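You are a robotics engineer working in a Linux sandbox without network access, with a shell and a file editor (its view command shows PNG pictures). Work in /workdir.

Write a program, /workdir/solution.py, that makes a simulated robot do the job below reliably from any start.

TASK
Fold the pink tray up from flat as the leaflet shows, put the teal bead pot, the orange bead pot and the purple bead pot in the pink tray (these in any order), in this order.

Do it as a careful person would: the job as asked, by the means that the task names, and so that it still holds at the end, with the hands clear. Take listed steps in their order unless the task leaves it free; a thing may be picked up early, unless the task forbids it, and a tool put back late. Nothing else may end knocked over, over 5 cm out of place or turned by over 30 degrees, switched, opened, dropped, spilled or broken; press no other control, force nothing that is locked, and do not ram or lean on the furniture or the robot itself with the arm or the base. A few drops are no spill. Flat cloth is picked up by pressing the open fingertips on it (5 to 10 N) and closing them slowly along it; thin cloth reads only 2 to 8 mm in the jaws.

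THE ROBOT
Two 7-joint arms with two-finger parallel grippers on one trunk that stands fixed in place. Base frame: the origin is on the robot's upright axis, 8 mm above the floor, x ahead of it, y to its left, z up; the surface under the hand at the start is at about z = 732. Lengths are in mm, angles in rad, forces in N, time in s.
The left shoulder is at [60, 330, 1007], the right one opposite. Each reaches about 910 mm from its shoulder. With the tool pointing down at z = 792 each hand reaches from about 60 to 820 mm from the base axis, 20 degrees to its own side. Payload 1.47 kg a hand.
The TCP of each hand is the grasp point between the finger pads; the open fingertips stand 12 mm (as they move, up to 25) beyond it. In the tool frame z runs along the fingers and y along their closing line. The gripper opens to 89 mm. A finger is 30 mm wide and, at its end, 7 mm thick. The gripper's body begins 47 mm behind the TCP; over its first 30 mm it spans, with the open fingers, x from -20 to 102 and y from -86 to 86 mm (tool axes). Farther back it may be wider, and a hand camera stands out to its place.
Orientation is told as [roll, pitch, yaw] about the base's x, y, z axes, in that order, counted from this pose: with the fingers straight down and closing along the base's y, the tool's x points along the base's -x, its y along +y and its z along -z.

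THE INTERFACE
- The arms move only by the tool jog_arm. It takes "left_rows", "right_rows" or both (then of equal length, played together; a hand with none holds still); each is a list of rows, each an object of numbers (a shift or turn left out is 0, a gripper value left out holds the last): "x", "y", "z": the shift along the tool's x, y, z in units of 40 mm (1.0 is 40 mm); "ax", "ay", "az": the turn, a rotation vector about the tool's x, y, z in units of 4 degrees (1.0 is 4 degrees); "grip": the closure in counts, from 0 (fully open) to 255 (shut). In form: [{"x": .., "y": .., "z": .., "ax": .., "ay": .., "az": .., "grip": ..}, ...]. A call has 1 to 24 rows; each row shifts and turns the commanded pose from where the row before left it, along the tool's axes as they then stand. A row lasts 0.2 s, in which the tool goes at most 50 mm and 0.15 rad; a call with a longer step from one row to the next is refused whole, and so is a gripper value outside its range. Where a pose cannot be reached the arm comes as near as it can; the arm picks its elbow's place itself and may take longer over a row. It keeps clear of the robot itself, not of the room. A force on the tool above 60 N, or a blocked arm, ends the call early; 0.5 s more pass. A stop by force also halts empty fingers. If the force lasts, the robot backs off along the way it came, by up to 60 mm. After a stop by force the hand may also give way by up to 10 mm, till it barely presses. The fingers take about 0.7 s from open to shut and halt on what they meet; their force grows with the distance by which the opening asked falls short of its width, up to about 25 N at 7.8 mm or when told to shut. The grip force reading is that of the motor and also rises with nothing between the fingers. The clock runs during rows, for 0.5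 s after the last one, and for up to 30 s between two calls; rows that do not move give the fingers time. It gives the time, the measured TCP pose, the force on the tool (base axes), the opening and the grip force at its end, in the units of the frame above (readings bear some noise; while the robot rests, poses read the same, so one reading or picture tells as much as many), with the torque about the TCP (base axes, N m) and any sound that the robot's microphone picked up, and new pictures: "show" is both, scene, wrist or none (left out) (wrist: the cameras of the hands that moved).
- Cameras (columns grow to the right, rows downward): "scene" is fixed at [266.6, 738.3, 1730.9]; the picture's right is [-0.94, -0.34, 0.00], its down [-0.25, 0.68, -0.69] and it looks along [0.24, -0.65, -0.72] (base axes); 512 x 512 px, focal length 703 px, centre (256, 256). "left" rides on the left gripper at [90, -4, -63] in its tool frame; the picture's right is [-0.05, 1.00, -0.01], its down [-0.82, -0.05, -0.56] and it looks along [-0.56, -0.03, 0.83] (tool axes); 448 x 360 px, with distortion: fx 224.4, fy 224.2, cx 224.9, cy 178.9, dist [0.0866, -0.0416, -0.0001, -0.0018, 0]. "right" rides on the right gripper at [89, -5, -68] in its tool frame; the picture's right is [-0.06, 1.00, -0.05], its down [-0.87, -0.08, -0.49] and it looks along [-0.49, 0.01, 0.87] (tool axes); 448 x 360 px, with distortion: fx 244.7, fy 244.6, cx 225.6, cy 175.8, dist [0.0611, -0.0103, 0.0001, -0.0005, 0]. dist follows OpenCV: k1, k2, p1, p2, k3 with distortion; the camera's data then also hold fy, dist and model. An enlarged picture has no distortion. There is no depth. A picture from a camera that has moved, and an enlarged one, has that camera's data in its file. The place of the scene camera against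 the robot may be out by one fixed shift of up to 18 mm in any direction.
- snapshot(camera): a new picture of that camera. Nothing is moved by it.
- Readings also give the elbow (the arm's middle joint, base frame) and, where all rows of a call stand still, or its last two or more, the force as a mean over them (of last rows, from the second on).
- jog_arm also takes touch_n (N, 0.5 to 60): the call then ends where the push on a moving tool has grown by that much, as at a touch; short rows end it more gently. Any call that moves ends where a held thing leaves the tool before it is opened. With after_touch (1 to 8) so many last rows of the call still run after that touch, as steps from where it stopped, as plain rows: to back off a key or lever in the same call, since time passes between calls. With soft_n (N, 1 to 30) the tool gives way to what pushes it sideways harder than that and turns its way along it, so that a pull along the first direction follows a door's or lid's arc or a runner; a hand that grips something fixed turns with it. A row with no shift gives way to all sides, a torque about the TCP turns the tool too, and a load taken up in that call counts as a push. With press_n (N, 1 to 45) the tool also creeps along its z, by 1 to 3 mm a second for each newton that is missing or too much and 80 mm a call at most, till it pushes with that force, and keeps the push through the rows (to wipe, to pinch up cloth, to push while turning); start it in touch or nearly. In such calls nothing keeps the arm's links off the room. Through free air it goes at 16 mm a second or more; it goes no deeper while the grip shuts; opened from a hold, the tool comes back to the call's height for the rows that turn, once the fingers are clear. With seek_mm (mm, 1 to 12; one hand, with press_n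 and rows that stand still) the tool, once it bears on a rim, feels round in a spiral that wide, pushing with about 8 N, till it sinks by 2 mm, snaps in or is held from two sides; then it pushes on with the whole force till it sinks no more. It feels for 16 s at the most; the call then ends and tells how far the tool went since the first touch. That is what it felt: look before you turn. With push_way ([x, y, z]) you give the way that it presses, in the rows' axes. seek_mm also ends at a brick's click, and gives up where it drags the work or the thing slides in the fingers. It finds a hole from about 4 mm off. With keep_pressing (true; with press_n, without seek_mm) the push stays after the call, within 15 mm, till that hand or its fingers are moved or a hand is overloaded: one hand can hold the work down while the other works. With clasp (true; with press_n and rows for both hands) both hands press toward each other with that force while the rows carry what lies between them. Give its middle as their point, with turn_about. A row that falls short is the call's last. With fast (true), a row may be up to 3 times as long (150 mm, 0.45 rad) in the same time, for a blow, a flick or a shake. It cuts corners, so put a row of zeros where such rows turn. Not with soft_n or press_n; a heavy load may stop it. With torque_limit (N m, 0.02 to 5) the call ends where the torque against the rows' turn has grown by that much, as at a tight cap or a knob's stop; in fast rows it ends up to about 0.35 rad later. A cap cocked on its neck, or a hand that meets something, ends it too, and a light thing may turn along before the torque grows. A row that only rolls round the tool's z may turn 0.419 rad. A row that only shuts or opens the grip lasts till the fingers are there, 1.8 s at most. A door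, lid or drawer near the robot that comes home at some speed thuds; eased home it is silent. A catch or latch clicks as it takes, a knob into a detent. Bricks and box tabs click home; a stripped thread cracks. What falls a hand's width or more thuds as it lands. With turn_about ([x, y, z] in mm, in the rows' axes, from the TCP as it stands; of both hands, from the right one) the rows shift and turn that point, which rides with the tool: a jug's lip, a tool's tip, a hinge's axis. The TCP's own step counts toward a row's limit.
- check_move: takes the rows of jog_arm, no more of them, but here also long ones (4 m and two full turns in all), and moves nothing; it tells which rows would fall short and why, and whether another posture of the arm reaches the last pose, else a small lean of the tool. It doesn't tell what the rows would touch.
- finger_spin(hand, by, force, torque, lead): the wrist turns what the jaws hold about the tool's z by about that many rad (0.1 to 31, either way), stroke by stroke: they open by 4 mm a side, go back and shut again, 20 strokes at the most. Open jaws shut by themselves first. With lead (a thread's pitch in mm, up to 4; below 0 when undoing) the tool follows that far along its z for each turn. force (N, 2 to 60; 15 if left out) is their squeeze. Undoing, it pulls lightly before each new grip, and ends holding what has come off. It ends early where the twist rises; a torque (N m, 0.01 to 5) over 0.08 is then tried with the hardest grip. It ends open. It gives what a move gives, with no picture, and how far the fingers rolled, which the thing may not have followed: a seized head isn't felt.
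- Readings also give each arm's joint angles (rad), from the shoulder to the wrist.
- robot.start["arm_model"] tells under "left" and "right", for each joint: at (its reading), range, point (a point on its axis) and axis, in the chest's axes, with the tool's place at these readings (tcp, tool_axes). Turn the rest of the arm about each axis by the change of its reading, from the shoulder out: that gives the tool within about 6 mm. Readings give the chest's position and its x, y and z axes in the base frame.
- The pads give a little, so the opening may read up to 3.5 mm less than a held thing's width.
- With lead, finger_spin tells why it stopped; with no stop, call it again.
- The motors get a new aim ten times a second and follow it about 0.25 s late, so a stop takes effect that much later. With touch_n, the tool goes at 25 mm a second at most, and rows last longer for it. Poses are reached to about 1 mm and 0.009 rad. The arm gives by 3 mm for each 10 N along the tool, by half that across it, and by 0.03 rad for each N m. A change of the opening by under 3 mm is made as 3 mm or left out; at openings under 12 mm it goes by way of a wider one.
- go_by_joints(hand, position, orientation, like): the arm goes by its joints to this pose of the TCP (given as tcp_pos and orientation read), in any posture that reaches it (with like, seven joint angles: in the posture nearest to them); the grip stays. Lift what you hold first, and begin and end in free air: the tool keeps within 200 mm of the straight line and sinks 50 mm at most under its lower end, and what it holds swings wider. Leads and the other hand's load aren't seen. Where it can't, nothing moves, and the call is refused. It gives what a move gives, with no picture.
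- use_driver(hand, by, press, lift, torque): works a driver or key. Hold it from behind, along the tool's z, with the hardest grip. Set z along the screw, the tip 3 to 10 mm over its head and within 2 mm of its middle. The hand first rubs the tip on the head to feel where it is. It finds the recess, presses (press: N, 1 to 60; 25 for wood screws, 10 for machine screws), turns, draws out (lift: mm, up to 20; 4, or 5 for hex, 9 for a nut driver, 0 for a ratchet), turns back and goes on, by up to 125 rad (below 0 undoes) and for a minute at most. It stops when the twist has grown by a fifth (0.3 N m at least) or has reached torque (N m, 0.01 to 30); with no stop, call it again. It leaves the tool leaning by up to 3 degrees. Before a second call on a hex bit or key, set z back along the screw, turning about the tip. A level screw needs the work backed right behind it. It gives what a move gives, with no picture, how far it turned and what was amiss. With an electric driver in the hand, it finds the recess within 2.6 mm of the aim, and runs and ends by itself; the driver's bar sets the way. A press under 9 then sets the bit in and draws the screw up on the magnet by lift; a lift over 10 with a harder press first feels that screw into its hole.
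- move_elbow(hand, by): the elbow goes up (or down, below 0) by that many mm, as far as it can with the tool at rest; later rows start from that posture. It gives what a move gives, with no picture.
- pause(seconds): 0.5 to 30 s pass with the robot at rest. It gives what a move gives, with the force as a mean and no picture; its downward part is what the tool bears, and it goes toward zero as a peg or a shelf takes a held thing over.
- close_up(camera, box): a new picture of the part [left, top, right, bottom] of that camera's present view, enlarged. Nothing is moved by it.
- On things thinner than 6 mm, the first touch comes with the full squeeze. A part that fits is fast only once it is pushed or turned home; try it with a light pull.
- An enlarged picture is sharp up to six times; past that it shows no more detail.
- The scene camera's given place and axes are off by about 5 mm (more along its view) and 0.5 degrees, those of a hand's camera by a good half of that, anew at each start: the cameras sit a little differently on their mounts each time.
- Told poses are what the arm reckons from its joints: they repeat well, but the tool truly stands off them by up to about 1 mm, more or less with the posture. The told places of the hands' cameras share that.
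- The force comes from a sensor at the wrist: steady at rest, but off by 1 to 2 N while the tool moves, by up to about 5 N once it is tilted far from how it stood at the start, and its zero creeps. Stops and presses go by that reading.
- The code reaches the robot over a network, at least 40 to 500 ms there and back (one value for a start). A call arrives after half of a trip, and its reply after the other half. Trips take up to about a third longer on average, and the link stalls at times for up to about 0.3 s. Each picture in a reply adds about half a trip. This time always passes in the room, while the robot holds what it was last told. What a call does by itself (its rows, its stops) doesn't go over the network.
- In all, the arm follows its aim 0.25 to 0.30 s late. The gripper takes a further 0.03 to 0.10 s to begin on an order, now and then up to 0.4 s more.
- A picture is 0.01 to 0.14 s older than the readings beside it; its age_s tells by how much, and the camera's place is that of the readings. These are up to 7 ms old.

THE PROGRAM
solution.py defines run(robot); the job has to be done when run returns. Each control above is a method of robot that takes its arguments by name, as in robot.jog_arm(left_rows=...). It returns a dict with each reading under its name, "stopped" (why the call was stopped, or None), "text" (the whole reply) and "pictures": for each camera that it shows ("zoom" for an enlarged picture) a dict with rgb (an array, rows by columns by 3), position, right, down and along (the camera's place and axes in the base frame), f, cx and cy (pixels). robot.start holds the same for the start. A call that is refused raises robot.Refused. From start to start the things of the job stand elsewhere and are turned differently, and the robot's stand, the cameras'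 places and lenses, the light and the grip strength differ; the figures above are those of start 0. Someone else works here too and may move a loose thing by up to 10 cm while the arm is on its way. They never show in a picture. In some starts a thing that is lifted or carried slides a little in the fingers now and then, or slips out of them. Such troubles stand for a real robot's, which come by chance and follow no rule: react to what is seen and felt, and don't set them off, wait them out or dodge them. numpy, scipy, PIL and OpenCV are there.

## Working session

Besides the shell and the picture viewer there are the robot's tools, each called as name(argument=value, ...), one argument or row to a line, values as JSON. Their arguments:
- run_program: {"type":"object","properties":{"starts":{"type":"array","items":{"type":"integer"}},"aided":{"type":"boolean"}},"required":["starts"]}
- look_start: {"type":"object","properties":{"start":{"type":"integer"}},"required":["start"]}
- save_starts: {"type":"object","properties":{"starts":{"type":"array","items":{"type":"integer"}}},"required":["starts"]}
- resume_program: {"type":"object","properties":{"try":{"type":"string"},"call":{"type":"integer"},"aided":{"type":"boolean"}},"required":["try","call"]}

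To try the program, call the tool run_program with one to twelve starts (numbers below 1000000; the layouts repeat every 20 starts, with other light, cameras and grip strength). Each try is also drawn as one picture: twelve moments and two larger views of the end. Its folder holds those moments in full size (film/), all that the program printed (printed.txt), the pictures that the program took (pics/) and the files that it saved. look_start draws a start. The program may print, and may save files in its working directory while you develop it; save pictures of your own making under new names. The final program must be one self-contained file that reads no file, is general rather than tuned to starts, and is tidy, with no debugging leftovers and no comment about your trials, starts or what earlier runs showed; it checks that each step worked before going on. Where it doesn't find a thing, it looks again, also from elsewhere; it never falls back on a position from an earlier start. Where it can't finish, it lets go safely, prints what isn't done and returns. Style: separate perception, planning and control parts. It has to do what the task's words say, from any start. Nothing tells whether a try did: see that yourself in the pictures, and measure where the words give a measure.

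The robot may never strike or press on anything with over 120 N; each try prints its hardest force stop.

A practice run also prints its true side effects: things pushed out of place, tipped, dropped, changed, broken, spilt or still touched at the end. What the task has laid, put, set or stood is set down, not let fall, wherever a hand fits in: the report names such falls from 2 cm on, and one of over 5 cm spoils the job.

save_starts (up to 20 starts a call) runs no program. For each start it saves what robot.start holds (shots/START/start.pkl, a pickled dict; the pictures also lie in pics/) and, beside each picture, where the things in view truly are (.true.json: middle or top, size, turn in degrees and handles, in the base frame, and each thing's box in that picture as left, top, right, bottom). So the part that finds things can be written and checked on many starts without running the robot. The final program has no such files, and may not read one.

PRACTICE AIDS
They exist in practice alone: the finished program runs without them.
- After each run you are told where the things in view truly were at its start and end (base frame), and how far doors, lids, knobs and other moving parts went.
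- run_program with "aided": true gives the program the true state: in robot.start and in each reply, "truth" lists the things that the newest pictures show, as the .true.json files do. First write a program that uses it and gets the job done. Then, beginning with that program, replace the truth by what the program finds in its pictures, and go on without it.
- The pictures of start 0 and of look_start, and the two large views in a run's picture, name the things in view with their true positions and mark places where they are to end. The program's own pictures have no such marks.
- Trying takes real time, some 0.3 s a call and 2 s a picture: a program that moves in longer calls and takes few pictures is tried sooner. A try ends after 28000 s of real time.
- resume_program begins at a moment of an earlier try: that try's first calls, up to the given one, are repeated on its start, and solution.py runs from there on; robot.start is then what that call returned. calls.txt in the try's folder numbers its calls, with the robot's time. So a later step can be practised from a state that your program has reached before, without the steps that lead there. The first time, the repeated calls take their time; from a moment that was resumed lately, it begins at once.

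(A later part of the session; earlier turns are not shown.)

```bash
cd /workdir; ls; ls -d */ | head -30; wc -l src/*.py; ls runs 2>/dev/null | tail -8
```

```text
dev
pics
runs
shots
solution.py
src
start0
dev/
pics/
runs/
shots/
src/
start0/
  103 src/a_base.py
  256 src/b_see.py
  111 src/c_see.py
  255 src/d_plan.py
  121 src/e_plan.py
  130 src/f_arms.py
  487 src/g_job.py
 1463 total
060_start112
061_start112
062_start108
062_start109
062_start113
062_start114
062_start116
062_start117
```

```bash
cd /workdir; cat src/g_job.py
```

```text
class Job:
    """The steps of the job, each of which checks that it worked."""
    TABLE_GUESS = 735.0              # only starts the search; the table's height is then felt
    HOLD_ANGLE = 86.0

    def __init__(self, robot):
        self.arms = Arms(robot)
        self.tray = self.table = self.board = self.views = None
        self.holds = {}              # the grip of each hand that holds a long wall
        self.lids = {}               # where the pots that are still to be packed were last seen
        self.packed = {}             # where the others stand, in the tray's frame
        self.carrying = False

    # ---- looking ----

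    def travel(self, goals):
        self.arms.travel(goals, self.tray.frame.z + 150)

    def observe(self, hands, creases=()):
        """Updates the tray from what these hands see; if need be they look again from higher up."""
        for height in (None, 200, 280):
            if height:
                self.travel({hand: lookout(self.tray.frame, hand, height) for hand in hands})
            self.views = [self.arms.view(hand) for hand in hands]
            tray = track_tray(self.tray, self.views, creases)
            if tray:
                self.tray = tray
                return
        raise Failure('the tray is not to be seen')

    def look(self, hands, creases=()):
        self.travel({hand: lookout(self.tray.frame, hand) for hand in hands})
        self.observe(hands, creases)

    def approach(self, poses_for):
        """Brings the hands to their poses at the tray, following it if it is moved meanwhile."""
        for _ in range(4):
            frame = self.tray.frame
            goals = poses_for(frame)
            self.travel(goals)
            self.observe(list(goals))
            if frame.gap(self.tray.frame) < 8:
                self.travel(poses_for(self.tray.frame))
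                return self.tray.frame
        raise Failure('the tray does not stay in one place')

    def expect(self, angles):
        self.tray = self.tray.changed(angles)

    def feel_level(self, hand, pose, depth, force=3.0):
        """Lowers the hand from the pose onto what is under it, and tells how far down that was."""
        self.arms.move({hand: [pose]}, step=15)
        if not self.arms.lower(hand, depth, force):
            raise Failure(f'the {NAME[hand]} hand felt nothing under it')
        return pose.p[2] - self.arms.pose(hand).p[2]

    def find_work(self):
        """Finds the blank and feels the table's height through it."""
        self.arms.go_home()
        for shift in ((0, 0, 0), (100, 60, -40), (-80, -60, 0)):
            self.arms.move({hand: [HOME[hand]._replace(p=HOME[hand].p + shift)] for hand in HANDS})
            self.tray = find_blank([self.arms.view(hand) for hand in HANDS], self.TABLE_GUESS)
            if self.tray:
                break
        else:
            raise Failure('the flat tray is not to be seen')
        frame = self.approach(lambda frame: {LEFT: base_pose(frame, 130)})
        drop = self.feel_level(LEFT, base_pose(frame, 25), 56)
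        self.tray = self.tray.changed(frame=frame._replace(z=frame.z + 25 - drop - CARD))
        self.survey()

    def survey(self):
        """Calibrates the cameras on the blank, and maps the table round it."""
        for _ in range(3):
            views = []
            for swing in (90, 35, -20):
                self.travel(survey_poses(self.tray.frame, swing))
                views += [self.arms.view(hand) for hand in HANDS]
            first, last = (track_tray(self.tray, pair) for pair in (views[:2], views[-2:]))
            self.tray = last or self.tray
            if first and last and first.frame.gap(last.frame) < 12:
                break
        else:
            raise Failure('the flat tray could not be measured')
        self.tray = fit_tray(self.tray, views, mounts=list(self.arms.mounts.values()))
        self.table = TableMap(self.tray, views)
        self.board = find_board(self.table, views, self.tray.frame.z)

    # ---- making room ----

    def slide_blank(self, plan):
        """Slides the blank by two opposite notches; plan gives their diagonal and the way from a frame."""
        def hover(frame):
            diagonal = plan(frame)[0]
            return {hand: notch_pose(frame, hand, diagonal, 70, 5) for hand in HANDS}

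        start = self.approach(hover)
        diagonal, frames = plan(start)
        level = {hand: 6 - self.feel_level(hand, notch_pose(start, hand, diagonal, 6, 5), 14) - 1 for hand in HANDS}
        way = [start] + [Frame(*values) for leg in zip([start] + frames, frames) for values in np.linspace(*leg, 9)[1:]]
        self.arms.move({hand: [notch_pose(frame, hand, diagonal, level[hand]) for frame in way] for hand in HANDS}, step=8)
        self.arms.move({hand: [notch_pose(way[-1], hand, diagonal, level[hand] + lift, 5) for lift in (0, 8, 60)]
                        for hand in HANDS})
        self.tray = self.tray.changed(frame=way[-1])
        self.look(HANDS)

    def sight_board(self):
        views = self.views_round(self.board.middle, wide=True)
        self.board = find_board(self.table, views, self.tray.frame.z) or self.board

    def free_blank(self):
        """Draws the blank out from under the board, and pushes the board back if it came along."""
        def plan(frame):
            clear = pull_from_under(self.board, frame) or frame
            return plan_slide(self.table, frame, clear)[0], [clear]

        home = board_end(self.board, self.tray.frame)
        self.slide_blank(plan)
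        for _ in range(3):
            self.travel({LEFT: watch_pose(self.tray.frame)})
            self.sight_board()
            end = board_end(self.board, self.tray.frame)
            if home.from_base(end.origin)[0] > -8:
                return
            self.travel({LEFT: base_pose(self.tray.frame, 60), RIGHT: board_pusher(end, 12, 70)})
            self.feel_level(LEFT, base_pose(self.tray.frame, 8), 16)
            self.arms.press(LEFT, 12)
            self.arms.move({RIGHT: [board_pusher(end, 12, 5)]}, step=15)
            self.arms.move({RIGHT: [board_pusher(home, 0, 5), board_pusher(home, 6, 5)]}, step=5)
            self.arms.ease_off(LEFT)
            self.look(HANDS)
        raise Failure('the board could not be pushed back to its place')

    def place_blank(self):
        """Brings the blank to where there is room to fold it."""
        goal = choose_workplace(self.table, self.tray.frame)
        for _ in range(6):
            if pull_from_under(self.board, self.tray.frame):
                self.free_blank()
            elif self.tray.frame.gap(goal) > 14:
                self.slide_blank(lambda frame: plan_slide(self.table, frame, goal))
            else:
                return
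        raise Failure('the flat tray could not be slid to a free place')

    # ---- long walls ----

    def turn_page(self):
        """Creases the far wall a little, which leaves the near wall in the air."""
        start = self.tray.frame
        peel = Peel(self.approach(lambda frame: {LEFT: Peel(frame).pin(50), RIGHT: Peel(frame).first(50, -8)}))
        if start.gap(peel.frame) > 14:
            return
        self.feel_level(LEFT, peel.pin(9), 16)
        self.arms.press(LEFT, 4)
        level = 6 - self.feel_level(RIGHT, peel.first(6, -8), 14)
        peel = Peel(peel.frame._replace(z=peel.frame.z + level))
        self.arms.move({RIGHT: peel.butt()}, step=2)
        self.arms.move({RIGHT: peel.walk()}, step=2)
        self.arms.press(LEFT, 15)
        self.arms.move({RIGHT: peel.turn()}, step=12)
        self.tray = self.tray.changed({'page': 30, ('wall', FAR): 0}, self.tray.frame.shifted(Peel.SHOVE, 0))
        self.travel({RIGHT: lookout(self.tray.frame, RIGHT, 200)})
        self.observe([RIGHT], ['page'])

    def grip_wall(self, hand, grip, path):
        """Follows the path onto the hand's wall and shuts on it; tells whether card is in the jaws."""
        self.travel({hand: path[0]})
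        self.arms.move({hand: path[1:]}, step=12)
        if 0.8 < self.arms.grip(hand, 0) < 5:
            self.holds[hand] = grip
            return True
        self.arms.grip(hand, path[0].width)
        self.arms.move({hand: path[::-1]})
        return False

    def let_go(self, hand):
        if self.holds.pop(hand, None):
            self.arms.grip(hand, 34)
            self.arms.move({hand: [backed(self.arms.aim[hand], 60)]}, step=20)
            self.expect({('wall', hand): 72})
            self.travel({hand: lookout(self.tray.frame, hand)})

    def still_holds(self, hand):
        if self.arms.width(hand) < 0.8:
            self.let_go(hand)
        return hand in self.holds

    def crease_wall(self, hand, start, top):
        grip = self.holds[hand]
        self.arms.move({hand: grip.swing(start, top)})
        self.arms.move({hand: grip.swing(top, self.HOLD_ANGLE)})
        self.expect({('wall', hand): self.HOLD_ANGLE})

    def take_wall(self, hand, tilt):
        """Takes the tray by this hand's wall; then the other hand lets go. Gives the wall's angle."""
        def grip(frame):
            return WallGrip(frame, hand, tilt, 90 * hand)

        def path(frame):
            return grip(frame).approach(self.tray['wall', hand], steepness, 30)

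        steepness = 60 if hand == LEFT else 80
        for _ in range(3):
            self.look([hand], LONG_CREASES)
            frame = self.tray.frame if self.holds else self.approach(lambda frame: {hand: path(frame)[0]})
            if self.grip_wall(hand, grip(frame), path(frame)):
                self.expect({('wall', hand): max(self.tray['wall', hand], steepness)})
                self.let_go(-hand)
                return self.tray['wall', hand]
        raise Failure(f'the {NAME[hand]} hand could not grip a long wall')

    def start_long_creases(self):
        """Bends both long walls up a little, and tells whether the right hand then holds the near one."""
        self.place_blank()
        self.turn_page()
        page, grip = self.tray['page'], WallGrip(self.tray.frame, RIGHT, 0, 90)
        gripped = page > 18 and self.grip_wall(RIGHT, grip, grip.approach(page, 50, 44, page))
        self.arms.ease_off(LEFT)
        self.travel({LEFT: lookout(self.tray.frame, LEFT)})
        self.expect({'page': 0, ('wall', FAR): page})
        if gripped:
            self.arms.move({RIGHT: [grip.at(90 - 40 * share, page=page * share) for share in (0.66, 0.33, 0)]}, step=10)
            self.tray = self.tray.changed(frame=draw_back(self.table, self.tray.frame))
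            grip.frame = self.tray.frame
            self.arms.move({RIGHT: [grip.at(90)]}, step=8)
            self.crease_wall(RIGHT, 90, 105)
        return self.still_holds(RIGHT)

    def fold_long_walls(self):
        if not any(self.start_long_creases() for _ in range(5)):
            raise Failure('the edge of the flat tray could not be lifted')
        slack = [LEFT, RIGHT]
        for top in (136, 141, 144):
            for hand in slack:
                self.crease_wall(hand, self.take_wall(hand, 22), top)
            self.let_go(slack[-1])
            self.look(HANDS, LONG_CREASES)
            slack = [hand for hand in (LEFT, RIGHT) if self.tray['wall', hand] < 62]
            if not slack:
                return
        raise Failure('a long wall does not stay up')

    # ---- ears and ends ----

    def hold(self, hand):
        if not self.still_holds(hand):
            angle = self.take_wall(hand, 6)
            self.arms.move({hand: self.holds[hand].swing(angle, self.HOLD_ANGLE)})
            self.expect({('wall', hand): self.HOLD_ANGLE})

    def fold_ears(self, end):
        ears = [('ear', wall, end) for wall in WALLS]
        for _ in range(4):
            self.hold(-end)
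            self.look([end], [('wall', end), *ears])
            open_ears = [ear for ear in ears if self.tray[ear] < 40]
            if not open_ears:
                return
            for ear in open_ears:
                path = ear_path(self.tray, *ear[1:], 158)
                self.arms.move({end: [raised(path[0], 50)]})
                self.arms.move({end: path + path[:-9:-1] + [raised(path[-8], 50)]}, step=15)
                self.expect({ear: 83})
        raise Failure(f'an ear at the {NAME[end]} end does not stay folded')

    def raise_end(self, end):
        for _ in range(4):
            self.hold(-end)
            self.look([end], [('outer', end)])
            if self.tray['outer', end] > 28:
                return
            fold, grip = EndFold(self.tray.frame, end), self.holds[-end]
            self.travel({end: fold.reach_under()[0]})
            tipping = [grip.tipped(self.HOLD_ANGLE, pitch) for pitch in fold.PITCHES]
            self.arms.move({-end: tipping})
            self.arms.move({end: fold.reach_under()[1:]}, step=8)
            self.arms.move({-end: tipping[::-1], end: fold.prop()}, step=4)
            self.arms.move({end: fold.stand_up()}, step=8)
            self.expect({('outer', end): 42})
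        raise Failure(f'the {NAME[end]} end could not be raised')

    def square_walls(self):
        """The left hand draws the far wall up by its ear, and then holds the tray down by both left ears.

        The walls stay a little short of upright, or the ends would not pass between them.
        """
        for _ in range(3):
            self.hold(RIGHT)
            self.look([LEFT], LONG_CREASES)
            frame, angles = self.tray.frame, np.linspace(self.tray['wall', FAR], self.HOLD_ANGLE, 6)
            self.travel({LEFT: ear_clamp(frame, angles[0], 45)})
            level = 8 - self.feel_level(LEFT, ear_clamp(frame, angles[0], 8), 16, 2)
            self.arms.move({LEFT: [ear_clamp(frame, angle, level - 1.5) for angle in angles]}, step=2)
            self.arms.move({LEFT: [ear_clamp(frame, angles[-1], level - 3.5)]}, step=1)
            self.let_go(RIGHT)
            self.expect(dict.fromkeys(LONG_CREASES, self.HOLD_ANGLE))
            self.observe([RIGHT], LONG_CREASES)
            if min(self.tray[crease] for crease in LONG_CREASES) > 78:
                return
            self.arms.ease_off(LEFT)
        raise Failure('the long walls could not be held square')

    def roll_end(self, end, sprung):
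        """Rolls the end over its ears and squeezes its tabs to their slots; gives how far it then stands out."""
        if not sprung:
            self.expect({('outer', end): 35, ('roll', end): 0})
            self.look([end], [('outer', end)])
        fold = EndFold(self.tray.frame, end)
        path = fold.gather() if sprung else fold.push_upright(self.tray['outer', end])
        self.travel({end: path[0]})
        self.arms.move({end: path[1:]}, step=9)
        self.arms.move({end: fold.roll()[2:] if sprung else fold.bend_rim() + fold.roll()}, step=4)
        self.arms.move({end: [fold.astride(5.7, 12, 0)]}, step=2)
        for _ in range(3):
            self.arms.grip(end, 18)
            self.arms.move({end: [fold.astride(7, 5, 18)]}, step=3)
            self.arms.move({end: [fold.astride(inset, 5, 0) for inset in (6, 4.5, 3, 3)]})
            if self.arms.grip(end, 0) < 7.5:
                break
        self.arms.move({end: [fold.astride(3, 0, 0)]}, step=2)      # so the opening pads drag the tabs down
        self.arms.grip(end, 18)
        self.arms.grip(end, OPEN)
        self.expect({('outer', end): 90, ('roll', end): 90, **{('ear', wall, end): 90 for wall in WALLS}})
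        self.arms.move({end: [fold.astride(RIM, 75, width) for width in (OPEN, 0, 0, 0)]}, step=20)
        return find_overhang(self.arms.view(end), self.tray.frame, end)

    def press_tabs_home(self, end):
        """Presses on the top of the end, ever harder, and tells whether both tabs clicked."""
        self.feel_level(end, EndFold(self.tray.frame, end).astride(RIM, 56, 0), 14)
        for force in (6, 9, 12, 15, 19, 24, 30, 37, 45):
            self.arms.press(end, force)
            if self.arms.clicks >= 2:
                break
        self.arms.ease_off(end)
        return self.arms.clicks >= 2

    def close_end(self, end):
        overhang, self.arms.clicks = FLAP, 0
        for _ in range(4):
            overhang = self.roll_end(end, sprung=overhang < 55)
            if overhang < 10 and self.press_tabs_home(end):
                return
        raise Failure(f'the tabs of the {NAME[end]} end do not click home')

    def close_ends(self):
        self.square_walls()
        self.close_end(RIGHT)
        fold = EndFold(self.tray.frame, RIGHT)
        self.arms.move({RIGHT: [fold.astride(RIM / 2, height, 30) for height in (85, 15)]}, step=10)
        if self.arms.grip(RIGHT, 0) < 4:
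            raise Failure('the right hand could not grip the locked end')
        self.arms.ease_off(LEFT)
        self.close_end(LEFT)
        self.arms.grip(RIGHT, 45)
        self.check_ends()

    def check_ends(self):
        self.look(HANDS, [('outer', end) for end in HANDS])
        if min(self.tray['outer', end] for end in HANDS) < 80:
            raise Failure('an end sprang open again')

    # ---- pots ----

    def views_round(self, spot, wide):
        views = []
        for pose in pot_lookouts(vec(*spot[:2], self.tray.frame.z + BOARD + POT_HEIGHT), wide):
            self.travel({RIGHT: pose})
            views.append(self.arms.view(RIGHT))
        return views

    def sight_pots(self, colours, near, reach, views=None):
        """Notes the lids of those pots that are within reach of near."""
        table_z, views = self.tray.frame.z, views or self.views_round(near, wide=reach > 150)
        for colour in colours:
            lid = find_lid(colour, views, near, reach, (table_z + 30, table_z + 54))
            if lid is None:
                self.lids.pop(colour, None)
            else:
                self.lids[colour] = lid

    def search_pots(self):
        """Looks over the table till it is known where each pot is."""
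        for near in pot_search_places(self.board, self.tray.frame):
            missing = [colour for colour in COLOURS if colour not in {**self.lids, **self.packed}]
            if missing:
                self.sight_pots(missing, near, 260)

    def standing_pots(self):
        return [*self.lids.values(), *map(self.tray.frame.to_base, self.packed.values())]

    def pick_pot(self, colour):
        """Takes the pot from above, and tells whether it is in the jaws."""
        self.sight_pots([colour], self.lids[colour], 130)
        for _ in range(3):
            if colour not in self.lids:
                return False
            lid = self.lids.pop(colour)
            heading = pot_heading(lid, self.standing_pots(), self.tray.frame)
            self.arms.move({RIGHT: [pot_pose(lid, heading, height, 68) for height in (45, 20)]})
            seen = find_lid(colour, [self.arms.view(RIGHT)], lid, 130, (lid[2], lid[2]))
            if seen is not None and np.linalg.norm(seen - lid) < 5:
                break
            self.sight_pots([colour], lid, 130)
        else:
            return False
        blocked = self.arms.lower(RIGHT, 44, 6)
        return not blocked and self.arms.grip(RIGHT, 0) > POT_RADIUS

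    def set_pot_down(self, colour):
        """Carries the pot to a free place in the tray and stands it there, unless it slips out on the way."""
        for _ in range(4):
            frame, start = self.tray.frame, self.arms.aim[RIGHT]._replace(width=None)
            lid = free_place(frame, self.standing_pots())
            above = pot_pose(lid, 90 + frame.yaw, 40)
            self.arms.move({RIGHT: [raised(start, above.p[2] - start.p[2]), above]}, step=25)
            seen = track_tray(self.tray, [self.arms.view(hand) for hand in HANDS])
            if not seen or frame.gap(seen.frame) < 12:
                break
            self.tray = seen
        if self.arms.width(RIGHT) > POT_RADIUS:
            self.arms.lower(RIGHT, 70)
        if self.arms.width(RIGHT) > POT_RADIUS:
            self.arms.grip(RIGHT, self.arms.width(RIGHT) + 16)
            self.packed[colour] = frame.from_base(lid)

    def check_pots(self):
        """Looks into the tray; a pot that is not seen standing in it counts as unpacked again."""
        self.check_ends()
        self.sight_pots(COLOURS, self.tray.frame.origin, 150, self.views)
        inside = [colour for colour, lid in self.lids.items() if in_tray(self.tray.frame, lid)]
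        self.packed = {colour: self.tray.frame.from_base(self.lids.pop(colour)) for colour in inside}

    def pack_pots(self):
        for _ in range(9):
            self.travel({LEFT: watch_pose(self.tray.frame)})
            self.search_pots()
            if not self.lids:
                break
            colour = max(self.lids, key=lambda colour: self.lids[colour][1])
            if self.pick_pot(colour):
                self.carrying = True
                self.set_pot_down(colour)
                self.carrying = False
            self.arms.move({RIGHT: [raised(self.arms.aim[RIGHT], 70)]}, step=20)
            if len(self.packed) == len(COLOURS):
                self.check_pots()
            if len(self.packed) == len(COLOURS):
                return
        missing = [f'the {colour} pot' for colour in COLOURS if colour not in self.packed]
        raise Failure('not standing in the tray: ' + ', '.join(missing))

    # ---- the whole job ----

    def steps(self):
        return [('find the flat tray', self.find_work),
                ('fold up the long walls', self.fold_long_walls),
                ('fold in the left ears', lambda: self.fold_ears(LEFT)),
                ('fold in the right ears', lambda: self.fold_ears(RIGHT)),
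                ('raise the right end', lambda: self.raise_end(RIGHT)),
                ('raise the left end', lambda: self.raise_end(LEFT)),
                ('roll the ends over and lock them', self.close_ends),
                ('put the pots in', self.pack_pots)]

    def withdraw(self):
        """Lets go of whatever is held, low over the table, and lifts both hands away."""
        self.arms.aim = {hand: self.arms.pose(hand) for hand in HANDS}
        if self.carrying:
            self.arms.lower(RIGHT, 80)
        for hand in HANDS:
            self.arms.grip(hand, min(self.arms.width(hand) + 25, OPEN))
        self.arms.move({hand: [backed(self.arms.aim[hand], 50)] for hand in HANDS}, tolerance=60)


def run(robot):
    job = Job(robot)
    steps = job.steps()
    try:
        while steps:
            steps[0][1]()
            steps.pop(0)
        print('The tray is folded and the three pots are in it.')
    except (Failure, robot.Refused) as problem:
        print(f'Stopped: {problem}. Not done: ' + '; '.join(name for name, _ in steps) + '.')
        with suppress(Failure, robot.Refused):
            job.withdraw()
```

```bash
cd /workdir; cat src/a_base.py src/e_plan.py src/f_arms.py
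```

```text
"""Folds the pink roll-end tray from its flat blank and packs the three bead pots into it.

The file has four parts: shared geometry, perception, planning and control.
Lengths are in mm, angles in degrees and forces in N. The tray's frame has its origin on the
table under the middle of the base, x across the tray (away from the robot) and y along it.
"""
import re
from collections import namedtuple
from contextlib import suppress
from itertools import product

import cv2
import numpy as np
from scipy import ndimage
from scipy.optimize import minimize
from scipy.spatial.transform import Rotation
from scipy.stats import theilslopes

# ======================================================================================
# Geometry
# ======================================================================================

LEFT, RIGHT = 1, -1                  # a hand, and the end of the tray on that hand's side
FAR, NEAR = 1, -1                    # the tray's long walls
HANDS = (RIGHT, LEFT)
WALLS = (NEAR, FAR)
LONG_CREASES = [('wall', wall) for wall in WALLS]
NAME = {LEFT: 'left', RIGHT: 'right'}

CARD = 1.5                           # thickness of the card
WALL_X, END_Y, EAR_Y = 58.5, 96.0, 93.5      # where the creases round the base lie
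WALL, RIM, INNER = 46.0, 5.0, 44.0   # long and outer walls, top of an end, inner wall
FLAP = WALL + RIM + INNER            # an end flap when it is straight
EAR = [(0, 1.5), (48, 1.5), (54, 6), (54, 29), (30, 42.5), (0, 44.5)]     # an ear's outline

BOARD = 12.0                         # thickness of the board under the pots
POT_HEIGHT, POT_RADIUS = 35.0, 22.0
COLOURS = ('teal', 'orange', 'purple')

SHOULDER = np.array([60.0, 330.0, 1007.0])   # the left one; the right is its mirror image
OPEN = 88.9                          # widest opening of a gripper
FINGER_HALF = 15.0                   # half the width of a finger

Pose = namedtuple('Pose', 'p R width', defaults=[None])


def vec(*values):
    return np.array(values, float)


def sin(angle):
    return np.sin(np.radians(angle))


def cos(angle):
    return np.cos(np.radians(angle))


def rot_x(angle):
    return np.array([[1, 0, 0], [0, cos(angle), -sin(angle)], [0, sin(angle), cos(angle)]])


def rot_y(angle):
    return np.array([[cos(angle), 0, sin(angle)], [0, 1, 0], [-sin(angle), 0, cos(angle)]])


def rot_z(angle):
    return np.array([[cos(angle), -sin(angle), 0], [sin(angle), cos(angle), 0], [0, 0, 1]])


def wrap(angle, period=360.0):
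    return (angle + period / 2) % period - period / 2


class Frame(namedtuple('Frame', 'x y z yaw')):
    """An upright frame in the robot's base frame."""

    @property
    def origin(self):
        return vec(self.x, self.y, self.z)

    def to_base(self, points):
        return np.asarray(points, float) @ rot_z(self.yaw).T + self.origin

    def from_base(self, points):
        return (np.asarray(points, float) - self.origin) @ rot_z(self.yaw)

    def shifted(self, x, y):
        return Frame(*self.to_base((x, y, 0)), self.yaw)

    def turned(self, angle):
        return self._replace(yaw=self.yaw + angle)

    def gap(self, other):
        """How far the ends of the tray would lie apart in the two frames."""
        turn = np.radians(wrap(self.yaw - other.yaw, 180))
        return np.hypot(self.x - other.x, self.y - other.y) + END_Y * abs(turn)


class Failure(Exception):
    """A step did not work."""



def blank_outline():
    """Points round the flat blank."""
    quarter = [(104.5, 0), (104.5, 60), (102, 123), (88, 148), (54, 191), (0, 191)]
    half = quarter + [(-x, y) for x, y in quarter[::-1]]
    return np.array([(x, y, 0) for x, y in half] + [(-x, -y, 0) for x, y in half])


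def shortfall(needed, room):
    return np.maximum(needed - room, 0)


def choose_workplace(table, frame):
    """A place for folding that both hands reach well, with room round it for the leaning hands."""
    room = ([(190, y, 0) for y in range(-100, 161, 40)]
            + [(x, y, 0) for x in range(-120, 121, 20) for y in (-220, -180, -140, 180, 220)])
    footing = [(-122, -100, 0), (-112, 150, 0)]
    x, y = np.meshgrid(np.arange(360, 621, 4.0), np.arange(0, 281, 4.0))
    shifts = np.stack([x.ravel(), y.ravel(), np.zeros(x.size)], -1)
    options = []
    for yaw in range(-12, 13, 2):
        turned = Frame(0, 0, frame.z, yaw)
        cost = (shortfall(0, table.to_things(turned.to_base(room) + shifts[:, None])).max(axis=1) * 10
                + shortfall(0, table.to_edge(turned.to_base(footing) + shifts[:, None])).max(axis=1) * 20
                + np.linalg.norm(shifts[:, :2] - (470, 60), axis=1) + 2 * abs(yaw))
        options.append((cost.min(), Frame(*shifts[cost.argmin(), :2], frame.z, yaw)))
    return min(options)[1]


def plan_slide(table, start, goal):
    """The diagonal to hold the blank by, and the frames to slide it through, clear of other things."""
    def cost(diagonal, frames):
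        total = 0.0
        for first, last in zip([start] + frames, frames):
            for values in np.linspace(first, last, 8):
                frame = Frame(*values)
                fingers = frame.to_base([(hand * diagonal * 70, hand * y, 0) for hand in HANDS for y in (152, 182)])
                risk = (shortfall(12, table.to_things(frame.to_base(blank_outline()))).max()
                        + shortfall(25, table.to_things(fingers)).max() + 2 * shortfall(10, table.to_edge(fingers)).max())
                total += (1 + risk ** 2 / 4) * (first.gap(last) + 10)
        return total

    change = np.subtract(goal, start)
    options = [(diagonal, [Frame(*(start + change * (x, y, 0, turn) + vec(0, detour, 0, 0))), goal])
               for diagonal, x, y, turn, detour in product((1, -1), (0, 0.5, 1), (0.5, 1), (0, 0.5, 1), (0, 40))]
    return min(options, key=lambda option: cost(*option))


def board_end(board, frame):
    """A frame on the end of the board that is nearer the tray, with its x along the board."""
    way = board.axis * np.sign((board.middle - frame.origin) @ board.axis)
    return Frame(*(board.middle - board.half_length * way), np.degrees(np.arctan2(way[1], way[0])))


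def pull_from_under(board, frame):
    """Where the blank is clear of the board when it is drawn out along it; None if it is clear now."""
    if not board:
        return None
    end = board_end(board, frame)
    flaps = [(x, y, 0) for x in range(-56, 57, 8) for y in (-193, -170, -147, 147, 170, 193)]
    depth, across, _ = end.from_base(frame.to_base(np.vstack([flaps, blank_outline()]))).T
    under = (depth > 0) & (np.abs(across) < board.half_width - 3)
    if not under.any():
        return None
    return frame._replace(yaw=end.yaw).shifted(-depth[under].max() - 15, 0)._replace(yaw=frame.yaw)


def board_pusher(end, standoff, height):
    """Both fingers side by side before the board's end."""
    return place(end, (-standoff, 0, height), upright(0), 36, fingertips(36) + vec(FINGER_HALF, 0, 0))


def draw_back(table, frame):
    """A place in easier reach, which the tray can have once no finger needs the table in front of it."""
    for distance in np.arange(min(frame.x - 470, 60), 0, -10):
        nearer = frame.shifted(-distance, 0)
        if table.to_things(nearer.to_base(blank_outline())).min() > 8:
            return nearer
    return frame


def watch_pose(frame):
    """Where the left hand keeps the tray in view while the right hand fills it."""
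    return place(frame._replace(yaw=0), (-20, 340, 260), upright(90), OPEN)


def pot_pose(lid, heading, height, width=None):
    """The fingertips that high over the middle of a pot's lid."""
    return place(Frame(*lid, 0), (0, 0, height), upright(heading), width, fingertips(2 * POT_RADIUS))


def pot_lookouts(spot, wide):
    """Two poses from which the right hand's camera sees a spot well from different sides."""
    return [pot_pose(spot + vec(0, offset, 0), 90, height, 68)
            for offset, height in (((170, 200), (30, 230)) if wide else ((120, 110), (0, 90)))]


def pot_search_places(board, frame):
    """Spots to look for pots round, the likeliest first."""
    places = [frame.origin + vec(x, y, 0) for x, y in ((0, -200), (0, 0), (60, -380), (-100, -380))]
    return [board.middle] + places if board else places


def in_tray(frame, lid):
    return np.all(np.abs(frame.from_base(lid)[:2]) < (WALL_X - 12, END_Y - 12))


def pot_heading(lid, others, frame):
    """The hand's heading for a pot, at which the fingers come down well away from other pots and the tray."""
    def room(heading):
        fingers = lid + np.array([(x, y, 0) for x in (-15, 0, 15) for y in (-42, -28, 28, 42)]) @ upright(heading).T
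        to_walls = (np.abs(frame.from_base(fingers)[:, :2]) - (WALL_X, END_Y)).max(axis=1)
        to_pots = [np.linalg.norm((fingers - other)[:, :2], axis=1).min() - POT_RADIUS for other in others]
        return min(18, *to_pots, *(-to_walls if in_tray(frame, lid) else to_walls))
    return max((90, 105, 75, 120, 60, 135, 45, 30, 15, 0), key=room)


def free_place(frame, lids):
    """Where the next pot's lid is to come: in a row along the tray, or else wherever there is room."""
    places = frame.to_base([(x, y, CARD + POT_HEIGHT) for x in (0, -14, 14) for y in (54, 0, -54, 27, -27)])
    return max(places, key=lambda place: min([np.linalg.norm((place - lid)[:2]) for lid in lids] + [50]))

# ======================================================================================
# Control
# ======================================================================================

class Arms:
    """Moves the hands along poses in the base frame and keeps the newest readings."""

    def __init__(self, robot):
        self.robot = robot
        self.reading = robot.start
        self.aim = {hand: self.pose(hand) for hand in HANDS}
        self.mounts = {hand: np.zeros(6) for hand in HANDS}
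        self.clicks = 0              # how many the microphone has picked up

    def pose(self, hand):
        axes = Rotation.from_euler('xyz', self.reading[NAME[hand] + '_orientation']).as_matrix() @ upright(180)
        return Pose(vec(*self.reading[NAME[hand] + '_tcp_pos']), axes)

    def width(self, hand):
        return self.reading[NAME[hand] + '_grip_width']

    def view(self, hand):
        self._note(self.robot.snapshot(camera=NAME[hand]))
        return View(self.reading['pictures'][NAME[hand]], self.mounts[hand])

    def _note(self, reply):
        self.reading = {**self.reading, **reply}
        self.clicks += ' '.join(re.findall(r'heard:.*', reply['text'])).count('click')

    def _rows(self, hand, poses):
        rows, last = [], self.aim[hand]
        for pose in poses:
            shift = last.R.T @ (pose.p - last.p) / 40
            turn = np.degrees(Rotation.from_matrix(last.R.T @ pose.R).as_rotvec()) / 4
            row = dict(zip(('x', 'y', 'z', 'ax', 'ay', 'az'), np.r_[shift, turn].tolist()))
            if pose.width is not None:
                row['grip'] = int(round(255 * (1 - pose.width / OPEN)))
            rows.append(row)
            last = pose
        return rows

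    def _play(self, steps, **options):
        """Sends one row for each pose, and tells why the arms stopped, if they did."""
        interruptions = 0
        while any(steps.values()):
            rows = {NAME[hand] + '_rows': self._rows(hand, poses[:24]) for hand, poses in steps.items()}
            self._note(self.robot.jog_arm(**rows, **options))
            stop = self.reading['stopped']
            for hand, poses in steps.items():
                self.aim[hand] = self.pose(hand) if stop else poses[:24][-1]
            if not stop:
                steps = {hand: poses[24:] for hand, poses in steps.items()}
            elif 'left the tool' in stop and interruptions < 12:     # card that springs off a finger reads so
                interruptions += 1
                row = int(re.search(r'row (\d+)', stop).group(1)) if 'row ' in stop else 24
                row = min(row, *map(len, steps.values()))
                steps = self._steps({hand: poses[row - 1:] for hand, poses in steps.items()}, 40)
            else:
                return stop
        return None

    def _steps(self, paths, step):
        steps, last = {hand: [] for hand in paths}, dict(self.aim)
        for goals in zip(*paths.values()):
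            segments = {hand: Segment(hand, last[hand], goal) for hand, goal in zip(paths, goals)}
            count = max(segment.rows_needed(step) for segment in segments.values())
            for hand, segment in segments.items():
                steps[hand] += [segment.at((index + 1) / count) for index in range(count)]
                last[hand] = segment.end
        return steps

    def move(self, paths, step=35.0, tolerance=9.0):
        """Goes through the poses of each hand's path together, at most step in a row."""
        stop = self._play(self._steps(paths, step))
        if stop:
            raise Failure(f'a move {stop}')
        for hand in paths:
            pose = self.pose(hand)
            if np.linalg.norm(pose.p - self.aim[hand].p) > tolerance or not np.allclose(pose.R, self.aim[hand].R, atol=0.1):
                self.aim[hand] = pose
                raise Failure(f'the {NAME[hand]} hand fell short of its goal')

    def swing(self, hand, goal):
        """Through free air by the joints, which also sets the elbow upright again."""
        orientation = Rotation.from_matrix(goal.R @ upright(180).T).as_euler('xyz')
        try:
            self._note(self.robot.go_by_joints(hand=NAME[hand], position=goal.p.tolist(),
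                                               orientation=orientation.tolist(), like=posture(hand, goal)))
        except self.robot.Refused:
            self.move({hand: [goal]})
        self.aim[hand] = self.pose(hand)

    def travel(self, goals, floor):
        """From free air to the goals, crossing no lower than the height floor."""
        starts = {hand: self.pose(hand) for hand in goals}
        self.aim.update(starts)
        tops = {hand: max(starts[hand].p[2], goal.p[2], floor) for hand, goal in goals.items()
                if np.linalg.norm(goal.p - starts[hand].p) > 20 or not np.allclose(goal.R, starts[hand].R, atol=0.15)}
        if tops:
            self.move({hand: [raised(starts[hand], max(floor - starts[hand].p[2], 0))] for hand in tops})
        for hand in sorted(tops, key=lambda hand: hand * (starts[hand].p[1] - goals[hand].p[1])):
            self.swing(hand, raised(goals[hand], max(floor - goals[hand].p[2], 0)))
        self.move({hand: [goal] for hand, goal in goals.items()})
        self.aim.update({hand: self.pose(hand) for hand in goals})

    def grip(self, hand, width):
        self._play({hand: [self.aim[hand]._replace(width=width)]})
        return self.width(hand)

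    def lower(self, hand, depth, force=3.0):
        """Lowers the hand gently, and tells whether it met something on the way."""
        steps = self._steps({hand: [raised(self.aim[hand], -depth)._replace(width=None)]}, 2 * force / 3)
        return self._play(steps, touch_n=force) is not None

    def press(self, hand, force):
        """Leaves the hand pressing down."""
        pose = self.aim[hand]._replace(width=None)
        self._play({hand: [pose] * 6}, press_n=force, keep_pressing=True, push_way=(-pose.R[2]).tolist())

    def ease_off(self, hand):
        """Lifts a pressing hand off its work."""
        self.aim[hand] = self.pose(hand)
        self._play(self._steps({hand: [raised(self.aim[hand], 24)]}, 4))
        self.aim[hand] = self.pose(hand)

    def go_home(self):
        """Lifts both hands over everything on the table and takes them home."""
        self.travel(HOME, HOME[LEFT].p[2])
```

```bash
cd /workdir; cat dev/mk.sh dev/tail.py; tail -40 runs/062_start113/printed.txt | cut -c1-260
```

```text
#!/bin/bash
cd /workdir; cat src/*.py dev/tail.py "$@" > solution.py; python3 -c "import solution"

import pickle,traceback,functools
np.set_printoptions(precision=1,suppress=True,linewidth=200)
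class Spy:
    def __init__(s,robot): s.r=robot; s.start=robot.start; s.Refused=robot.Refused; s.n=0; s.T={}; s.pots=[]; s.log=[]
    def __getattr__(s,k):
        def call(**kw):
            r=getattr(s.r,k)(**kw); s.n+=1
            if k=='snapshot':
                for t in r.get('truth') or []: t['n']=s.n; s.T[t['name']]=t
                s.pots=[t['centre'][:2]+[t['foot_top_z'][1]] for t in r.get('truth') or [] if t['name']=='bead pot']
            if r.get('stopped') and 'as much as was asked' not in r['stopped']: print('  STOP',s.n,r['stopped'][:90])
            for l in r['text'].split('\n'):
                if re.search('sound|heard|click|thud',l): print('  SOUND',s.n,l[:90])
            return r
        return call
    def state(s,tray):
        t=s.T.get('pink tray')
        if not t: return ''
        F=Frame(*t['centre'][:2],tray.frame.z,t['yaw']%180-90); flip=-1 if abs(wrap(t['yaw']+90))>90 else 1
        out=[]
        for k,v in s.T.items():
            if 'now' in v and v['n']>=s.n-1 and abs(v['now'])>1.5:
                e='RL'[(1 if 'left' in k else -1)*flip>0] if 'left' in k or 'right' in k else ''
                w='nf'[(1 if 'back' in k else -1)*flip>0] if 'back' in k or 'front' in k else ''
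                out.append(('e' if 'ear' in k else 'o' if 'outer' in k else 'i' if 'inner' in k else 't' if 'top' in k else 'w')+w+e+'%.0f'%v['now'])
        return f"err{(np.array(tray.frame)-F)[[0,1,3]]} "+' '.join(sorted(out))
def short(tray):
    nm=lambda k:'p' if k=='page' else k[0][0]+('nf'[k[1]>0] if k[0] in('wall','ear') else '')+('RL'[k[-1]>0] if k[0]!='wall' else '')
    return lambda cr:' '.join(nm(k)+'%.0f'%tray[k] for k in cr)
_track=track_tray
def track_tray(tray,views,creases=()):
    r=_track(tray,views,creases); SPY.log.append(('track',SPY.n,tuple(tray.frame),tray.angles,[(v.picture,v.mount.copy()) for v in views],list(creases),dict(SPY.T)))
    print('  ',SPY.n,'see', 'NONE' if r is None else f"{np.array(r.frame)[[0,1,3]]} {r.agreement(views):.2f} {short(r)(creases)} | {SPY.state(r)}")
    return r
_lid=find_lid
def find_lid(colour,views,*a):
    r=_lid(colour,views,*a); SPY.log.append(('lid',SPY.n,colour,a,[(v.picture,v.mount.copy()) for v in views],SPY.pots))
    e=min((r-p for p in SPY.pots),key=np.linalg.norm) if r is not None and SPY.pots else ''
    print('  ',SPY.n,'lid',colour,r,e); return r
_board=find_board
def find_board(*a):
    r=_board(*a); t=SPY.T.get('pot board'); print('  ',SPY.n,'board',r and (r.middle[:2],r.axis[:2],round(r.half_length),round(r.half_width)),t and t['centre']); return r
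def traced(cls,name,res=False):
    f=getattr(cls,name)
    def g(self,*a,**k):
        if not res: print(SPY.n,name,*[x for x in a if isinstance(x,(int,str))])
        r=f(self,*a,**k)
        if res and (name!='grip' or a[1]==0): print("  ",SPY.n,name,getattr(a[0],"end",a[0]),np.round(r*1,1),SPY.state(self.tray) if name=="roll_end" else "")
        return r
    setattr(cls,name,g)
for n in "survey slide_blank turn_page crease_wall take_wall fold_ears raise_end square_walls free_blank close_end pack_pots pick_pot set_pot_down".split():
    if hasattr(Job,n): traced(Job,n)
traced(Job,"roll_end",True); traced(Job,"press_tabs_home",True); traced(Job,'feel_level',True); traced(Arms,'grip',True)
_run=globals().get('run')
def run(robot):
    global SPY
    SPY=Spy(robot)
    try:
        if 'main' in globals(): main(SPY)
        elif _run: _run(SPY)
        else:
            job=Job(SPY)
            for name,step in job.steps(): step()
            print('DONE')
    except Exception as e:
        print('FAILED',SPY.n,repr(e),[f.name for f in traceback.extract_tb(e.__traceback__)][1:])
        for c in ('scene','left','right'): robot.snapshot(camera=c)
        r=robot.pause(seconds=.5); print(*[np.array(r[h+k]) for h in ('left','right') for k in ('_tcp_pos','_joint angles')])
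    pickle.dump(SPY.log,open('views.pkl','wb'))
    print(' '*2500)

def resumed(robot):
    job=Job(robot); job.tray=Tray(Frame(*STATE['frame']),STATE['angles'])
    for h in HANDS: job.arms.mounts[h][:]=STATE['mounts'][h]
    job.board=Board(vec(*STATE['board']),vec(0,1,0),125,40)
    return job
def peek(job,tag='',cam='scene',h=None):
    SPY.snapshot(camera=cam); a=job.arms
    print('  ',SPY.n,tag,SPY.state(job.tray),*([] if h is None else ['F',np.array(a.reading[NAME[h]+'_ft_force']),'e',a.pose(h).p-a.aim[h].p,'w',a.width(h)]))
def peeking(job):
    mv=job.arms.move
    def move(paths,**k):
        mv(paths,**k); h=list(paths)[-1]
        if 'step' in k:
            SPY.snapshot(camera=NAME[h]); a=job.arms; other='LR'[h>0]
            print('     ',SPY.n,' '.join(x for x in SPY.state(job.tray).split(' ') if other not in x),'F',np.array(a.reading[NAME[h]+'_ft_force']))
    job.arms.move=move
   282 see [477.1 119.4  -0.3] 0.98 oR86 oL89 | err[0.1 0.4 0.7] efL90 efR90 enL90 enR90 iL90 iR92 oL89 oR89 tL89 tR89 wf89
282 pack_pots
   293 lid teal [ 553.  -315.2  779.9] [ 1.  -0.2  0.9]
   293 lid orange [ 511.3 -232.6  779.8] [1.3 0.4 0.8]
   293 lid purple [ 470.7 -172.8  779.8] [0.7 0.2 0.8]
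293 pick_pot purple
   301 lid purple [ 470.2 -171.7  781.2] [0.2 1.3 2.2]
   303 lid purple [ 469.8 -171.3  781.2] [-0.2  1.7  2.2]
   305 grip -1 42.1 
305 set_pot_down purple
   308 see [476.5 119.2  -0.5] 0.87  | err[-0.5  0.2  0.5] efL90 enL90 enR90 iL90 iR92 oL89 oR89 tL89 tR89 wf89 wn89
313 pick_pot orange
   321 lid orange [ 510.6 -232.1  780.2] [0.6 0.9 1.2]
   323 lid orange [ 510.3 -232.1  780.2] [0.3 0.9 1.2]
   325 grip -1 42.5 
325 set_pot_down orange
  STOP 326 stopped in row 9 (right hand): the held thing left the tool; the commanded pose is now the
   329 see [476.1 120.5  -0.3] 0.89  | err[-0.9  1.5  0.7] efR90 enL90 enR90 iL90 iR92 oL89 oR89 tL89 tR89 wf89 wn89
   339 lid orange None 
   347 lid orange [ 539.4 -164.1  767.4] [ 1.4 -0.1  0.4]
347 pick_pot orange
   355 lid orange [ 538.3 -163.4  768.1] [0.3 0.6 1.1]
   357 lid orange [ 537.6 -163.7  768.1] [-0.4  0.3  1.1]
   359 grip -1 42.5 
359 set_pot_down orange
   362 see [476.2 120.7  -0.3] 0.77  | err[-0.8  1.7  0.7] efL90 efR90 enL90 iL90 iR92 oL89 oR89 tL89 tR89 wf89 wn89
367 pick_pot teal
   375 lid teal [ 552.2 -314.9  780.3] [0.2 1.1 1.3]
   377 lid teal [ 551.7 -315.   780.3] [-0.3  1.   1.3]
   379 grip -1 42.5 
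379 set_pot_down teal
   382 see [476.1 119.2  -0.5] 0.81  | err[-0.9  0.2  0.5] efR90 enL90 enR90 iL90 iR92 oL89 oR89 tL89 tR89 wf89 wn89
   392 see [477.  119.2  -0.2] 0.83 oR86 oL88 | err[-0.   0.2  0.8] efL90 efR90 enL90 enR90 iL90 iR92 oL89 oR89 tL89 tR89 wf89
   392 lid teal [476.9  64.4 770.1] [ 0.9 -0.6  1.1]
   392 lid orange None 
   392 lid purple [476.4 172.7 770.4] [ 0.4 -0.3  1.4]
   403 lid orange None 
   411 lid orange None 
Stopped: the right hand fell short of its goal. Not done: put the pots in.
                                                                                                                                                                                                                                                                    
```

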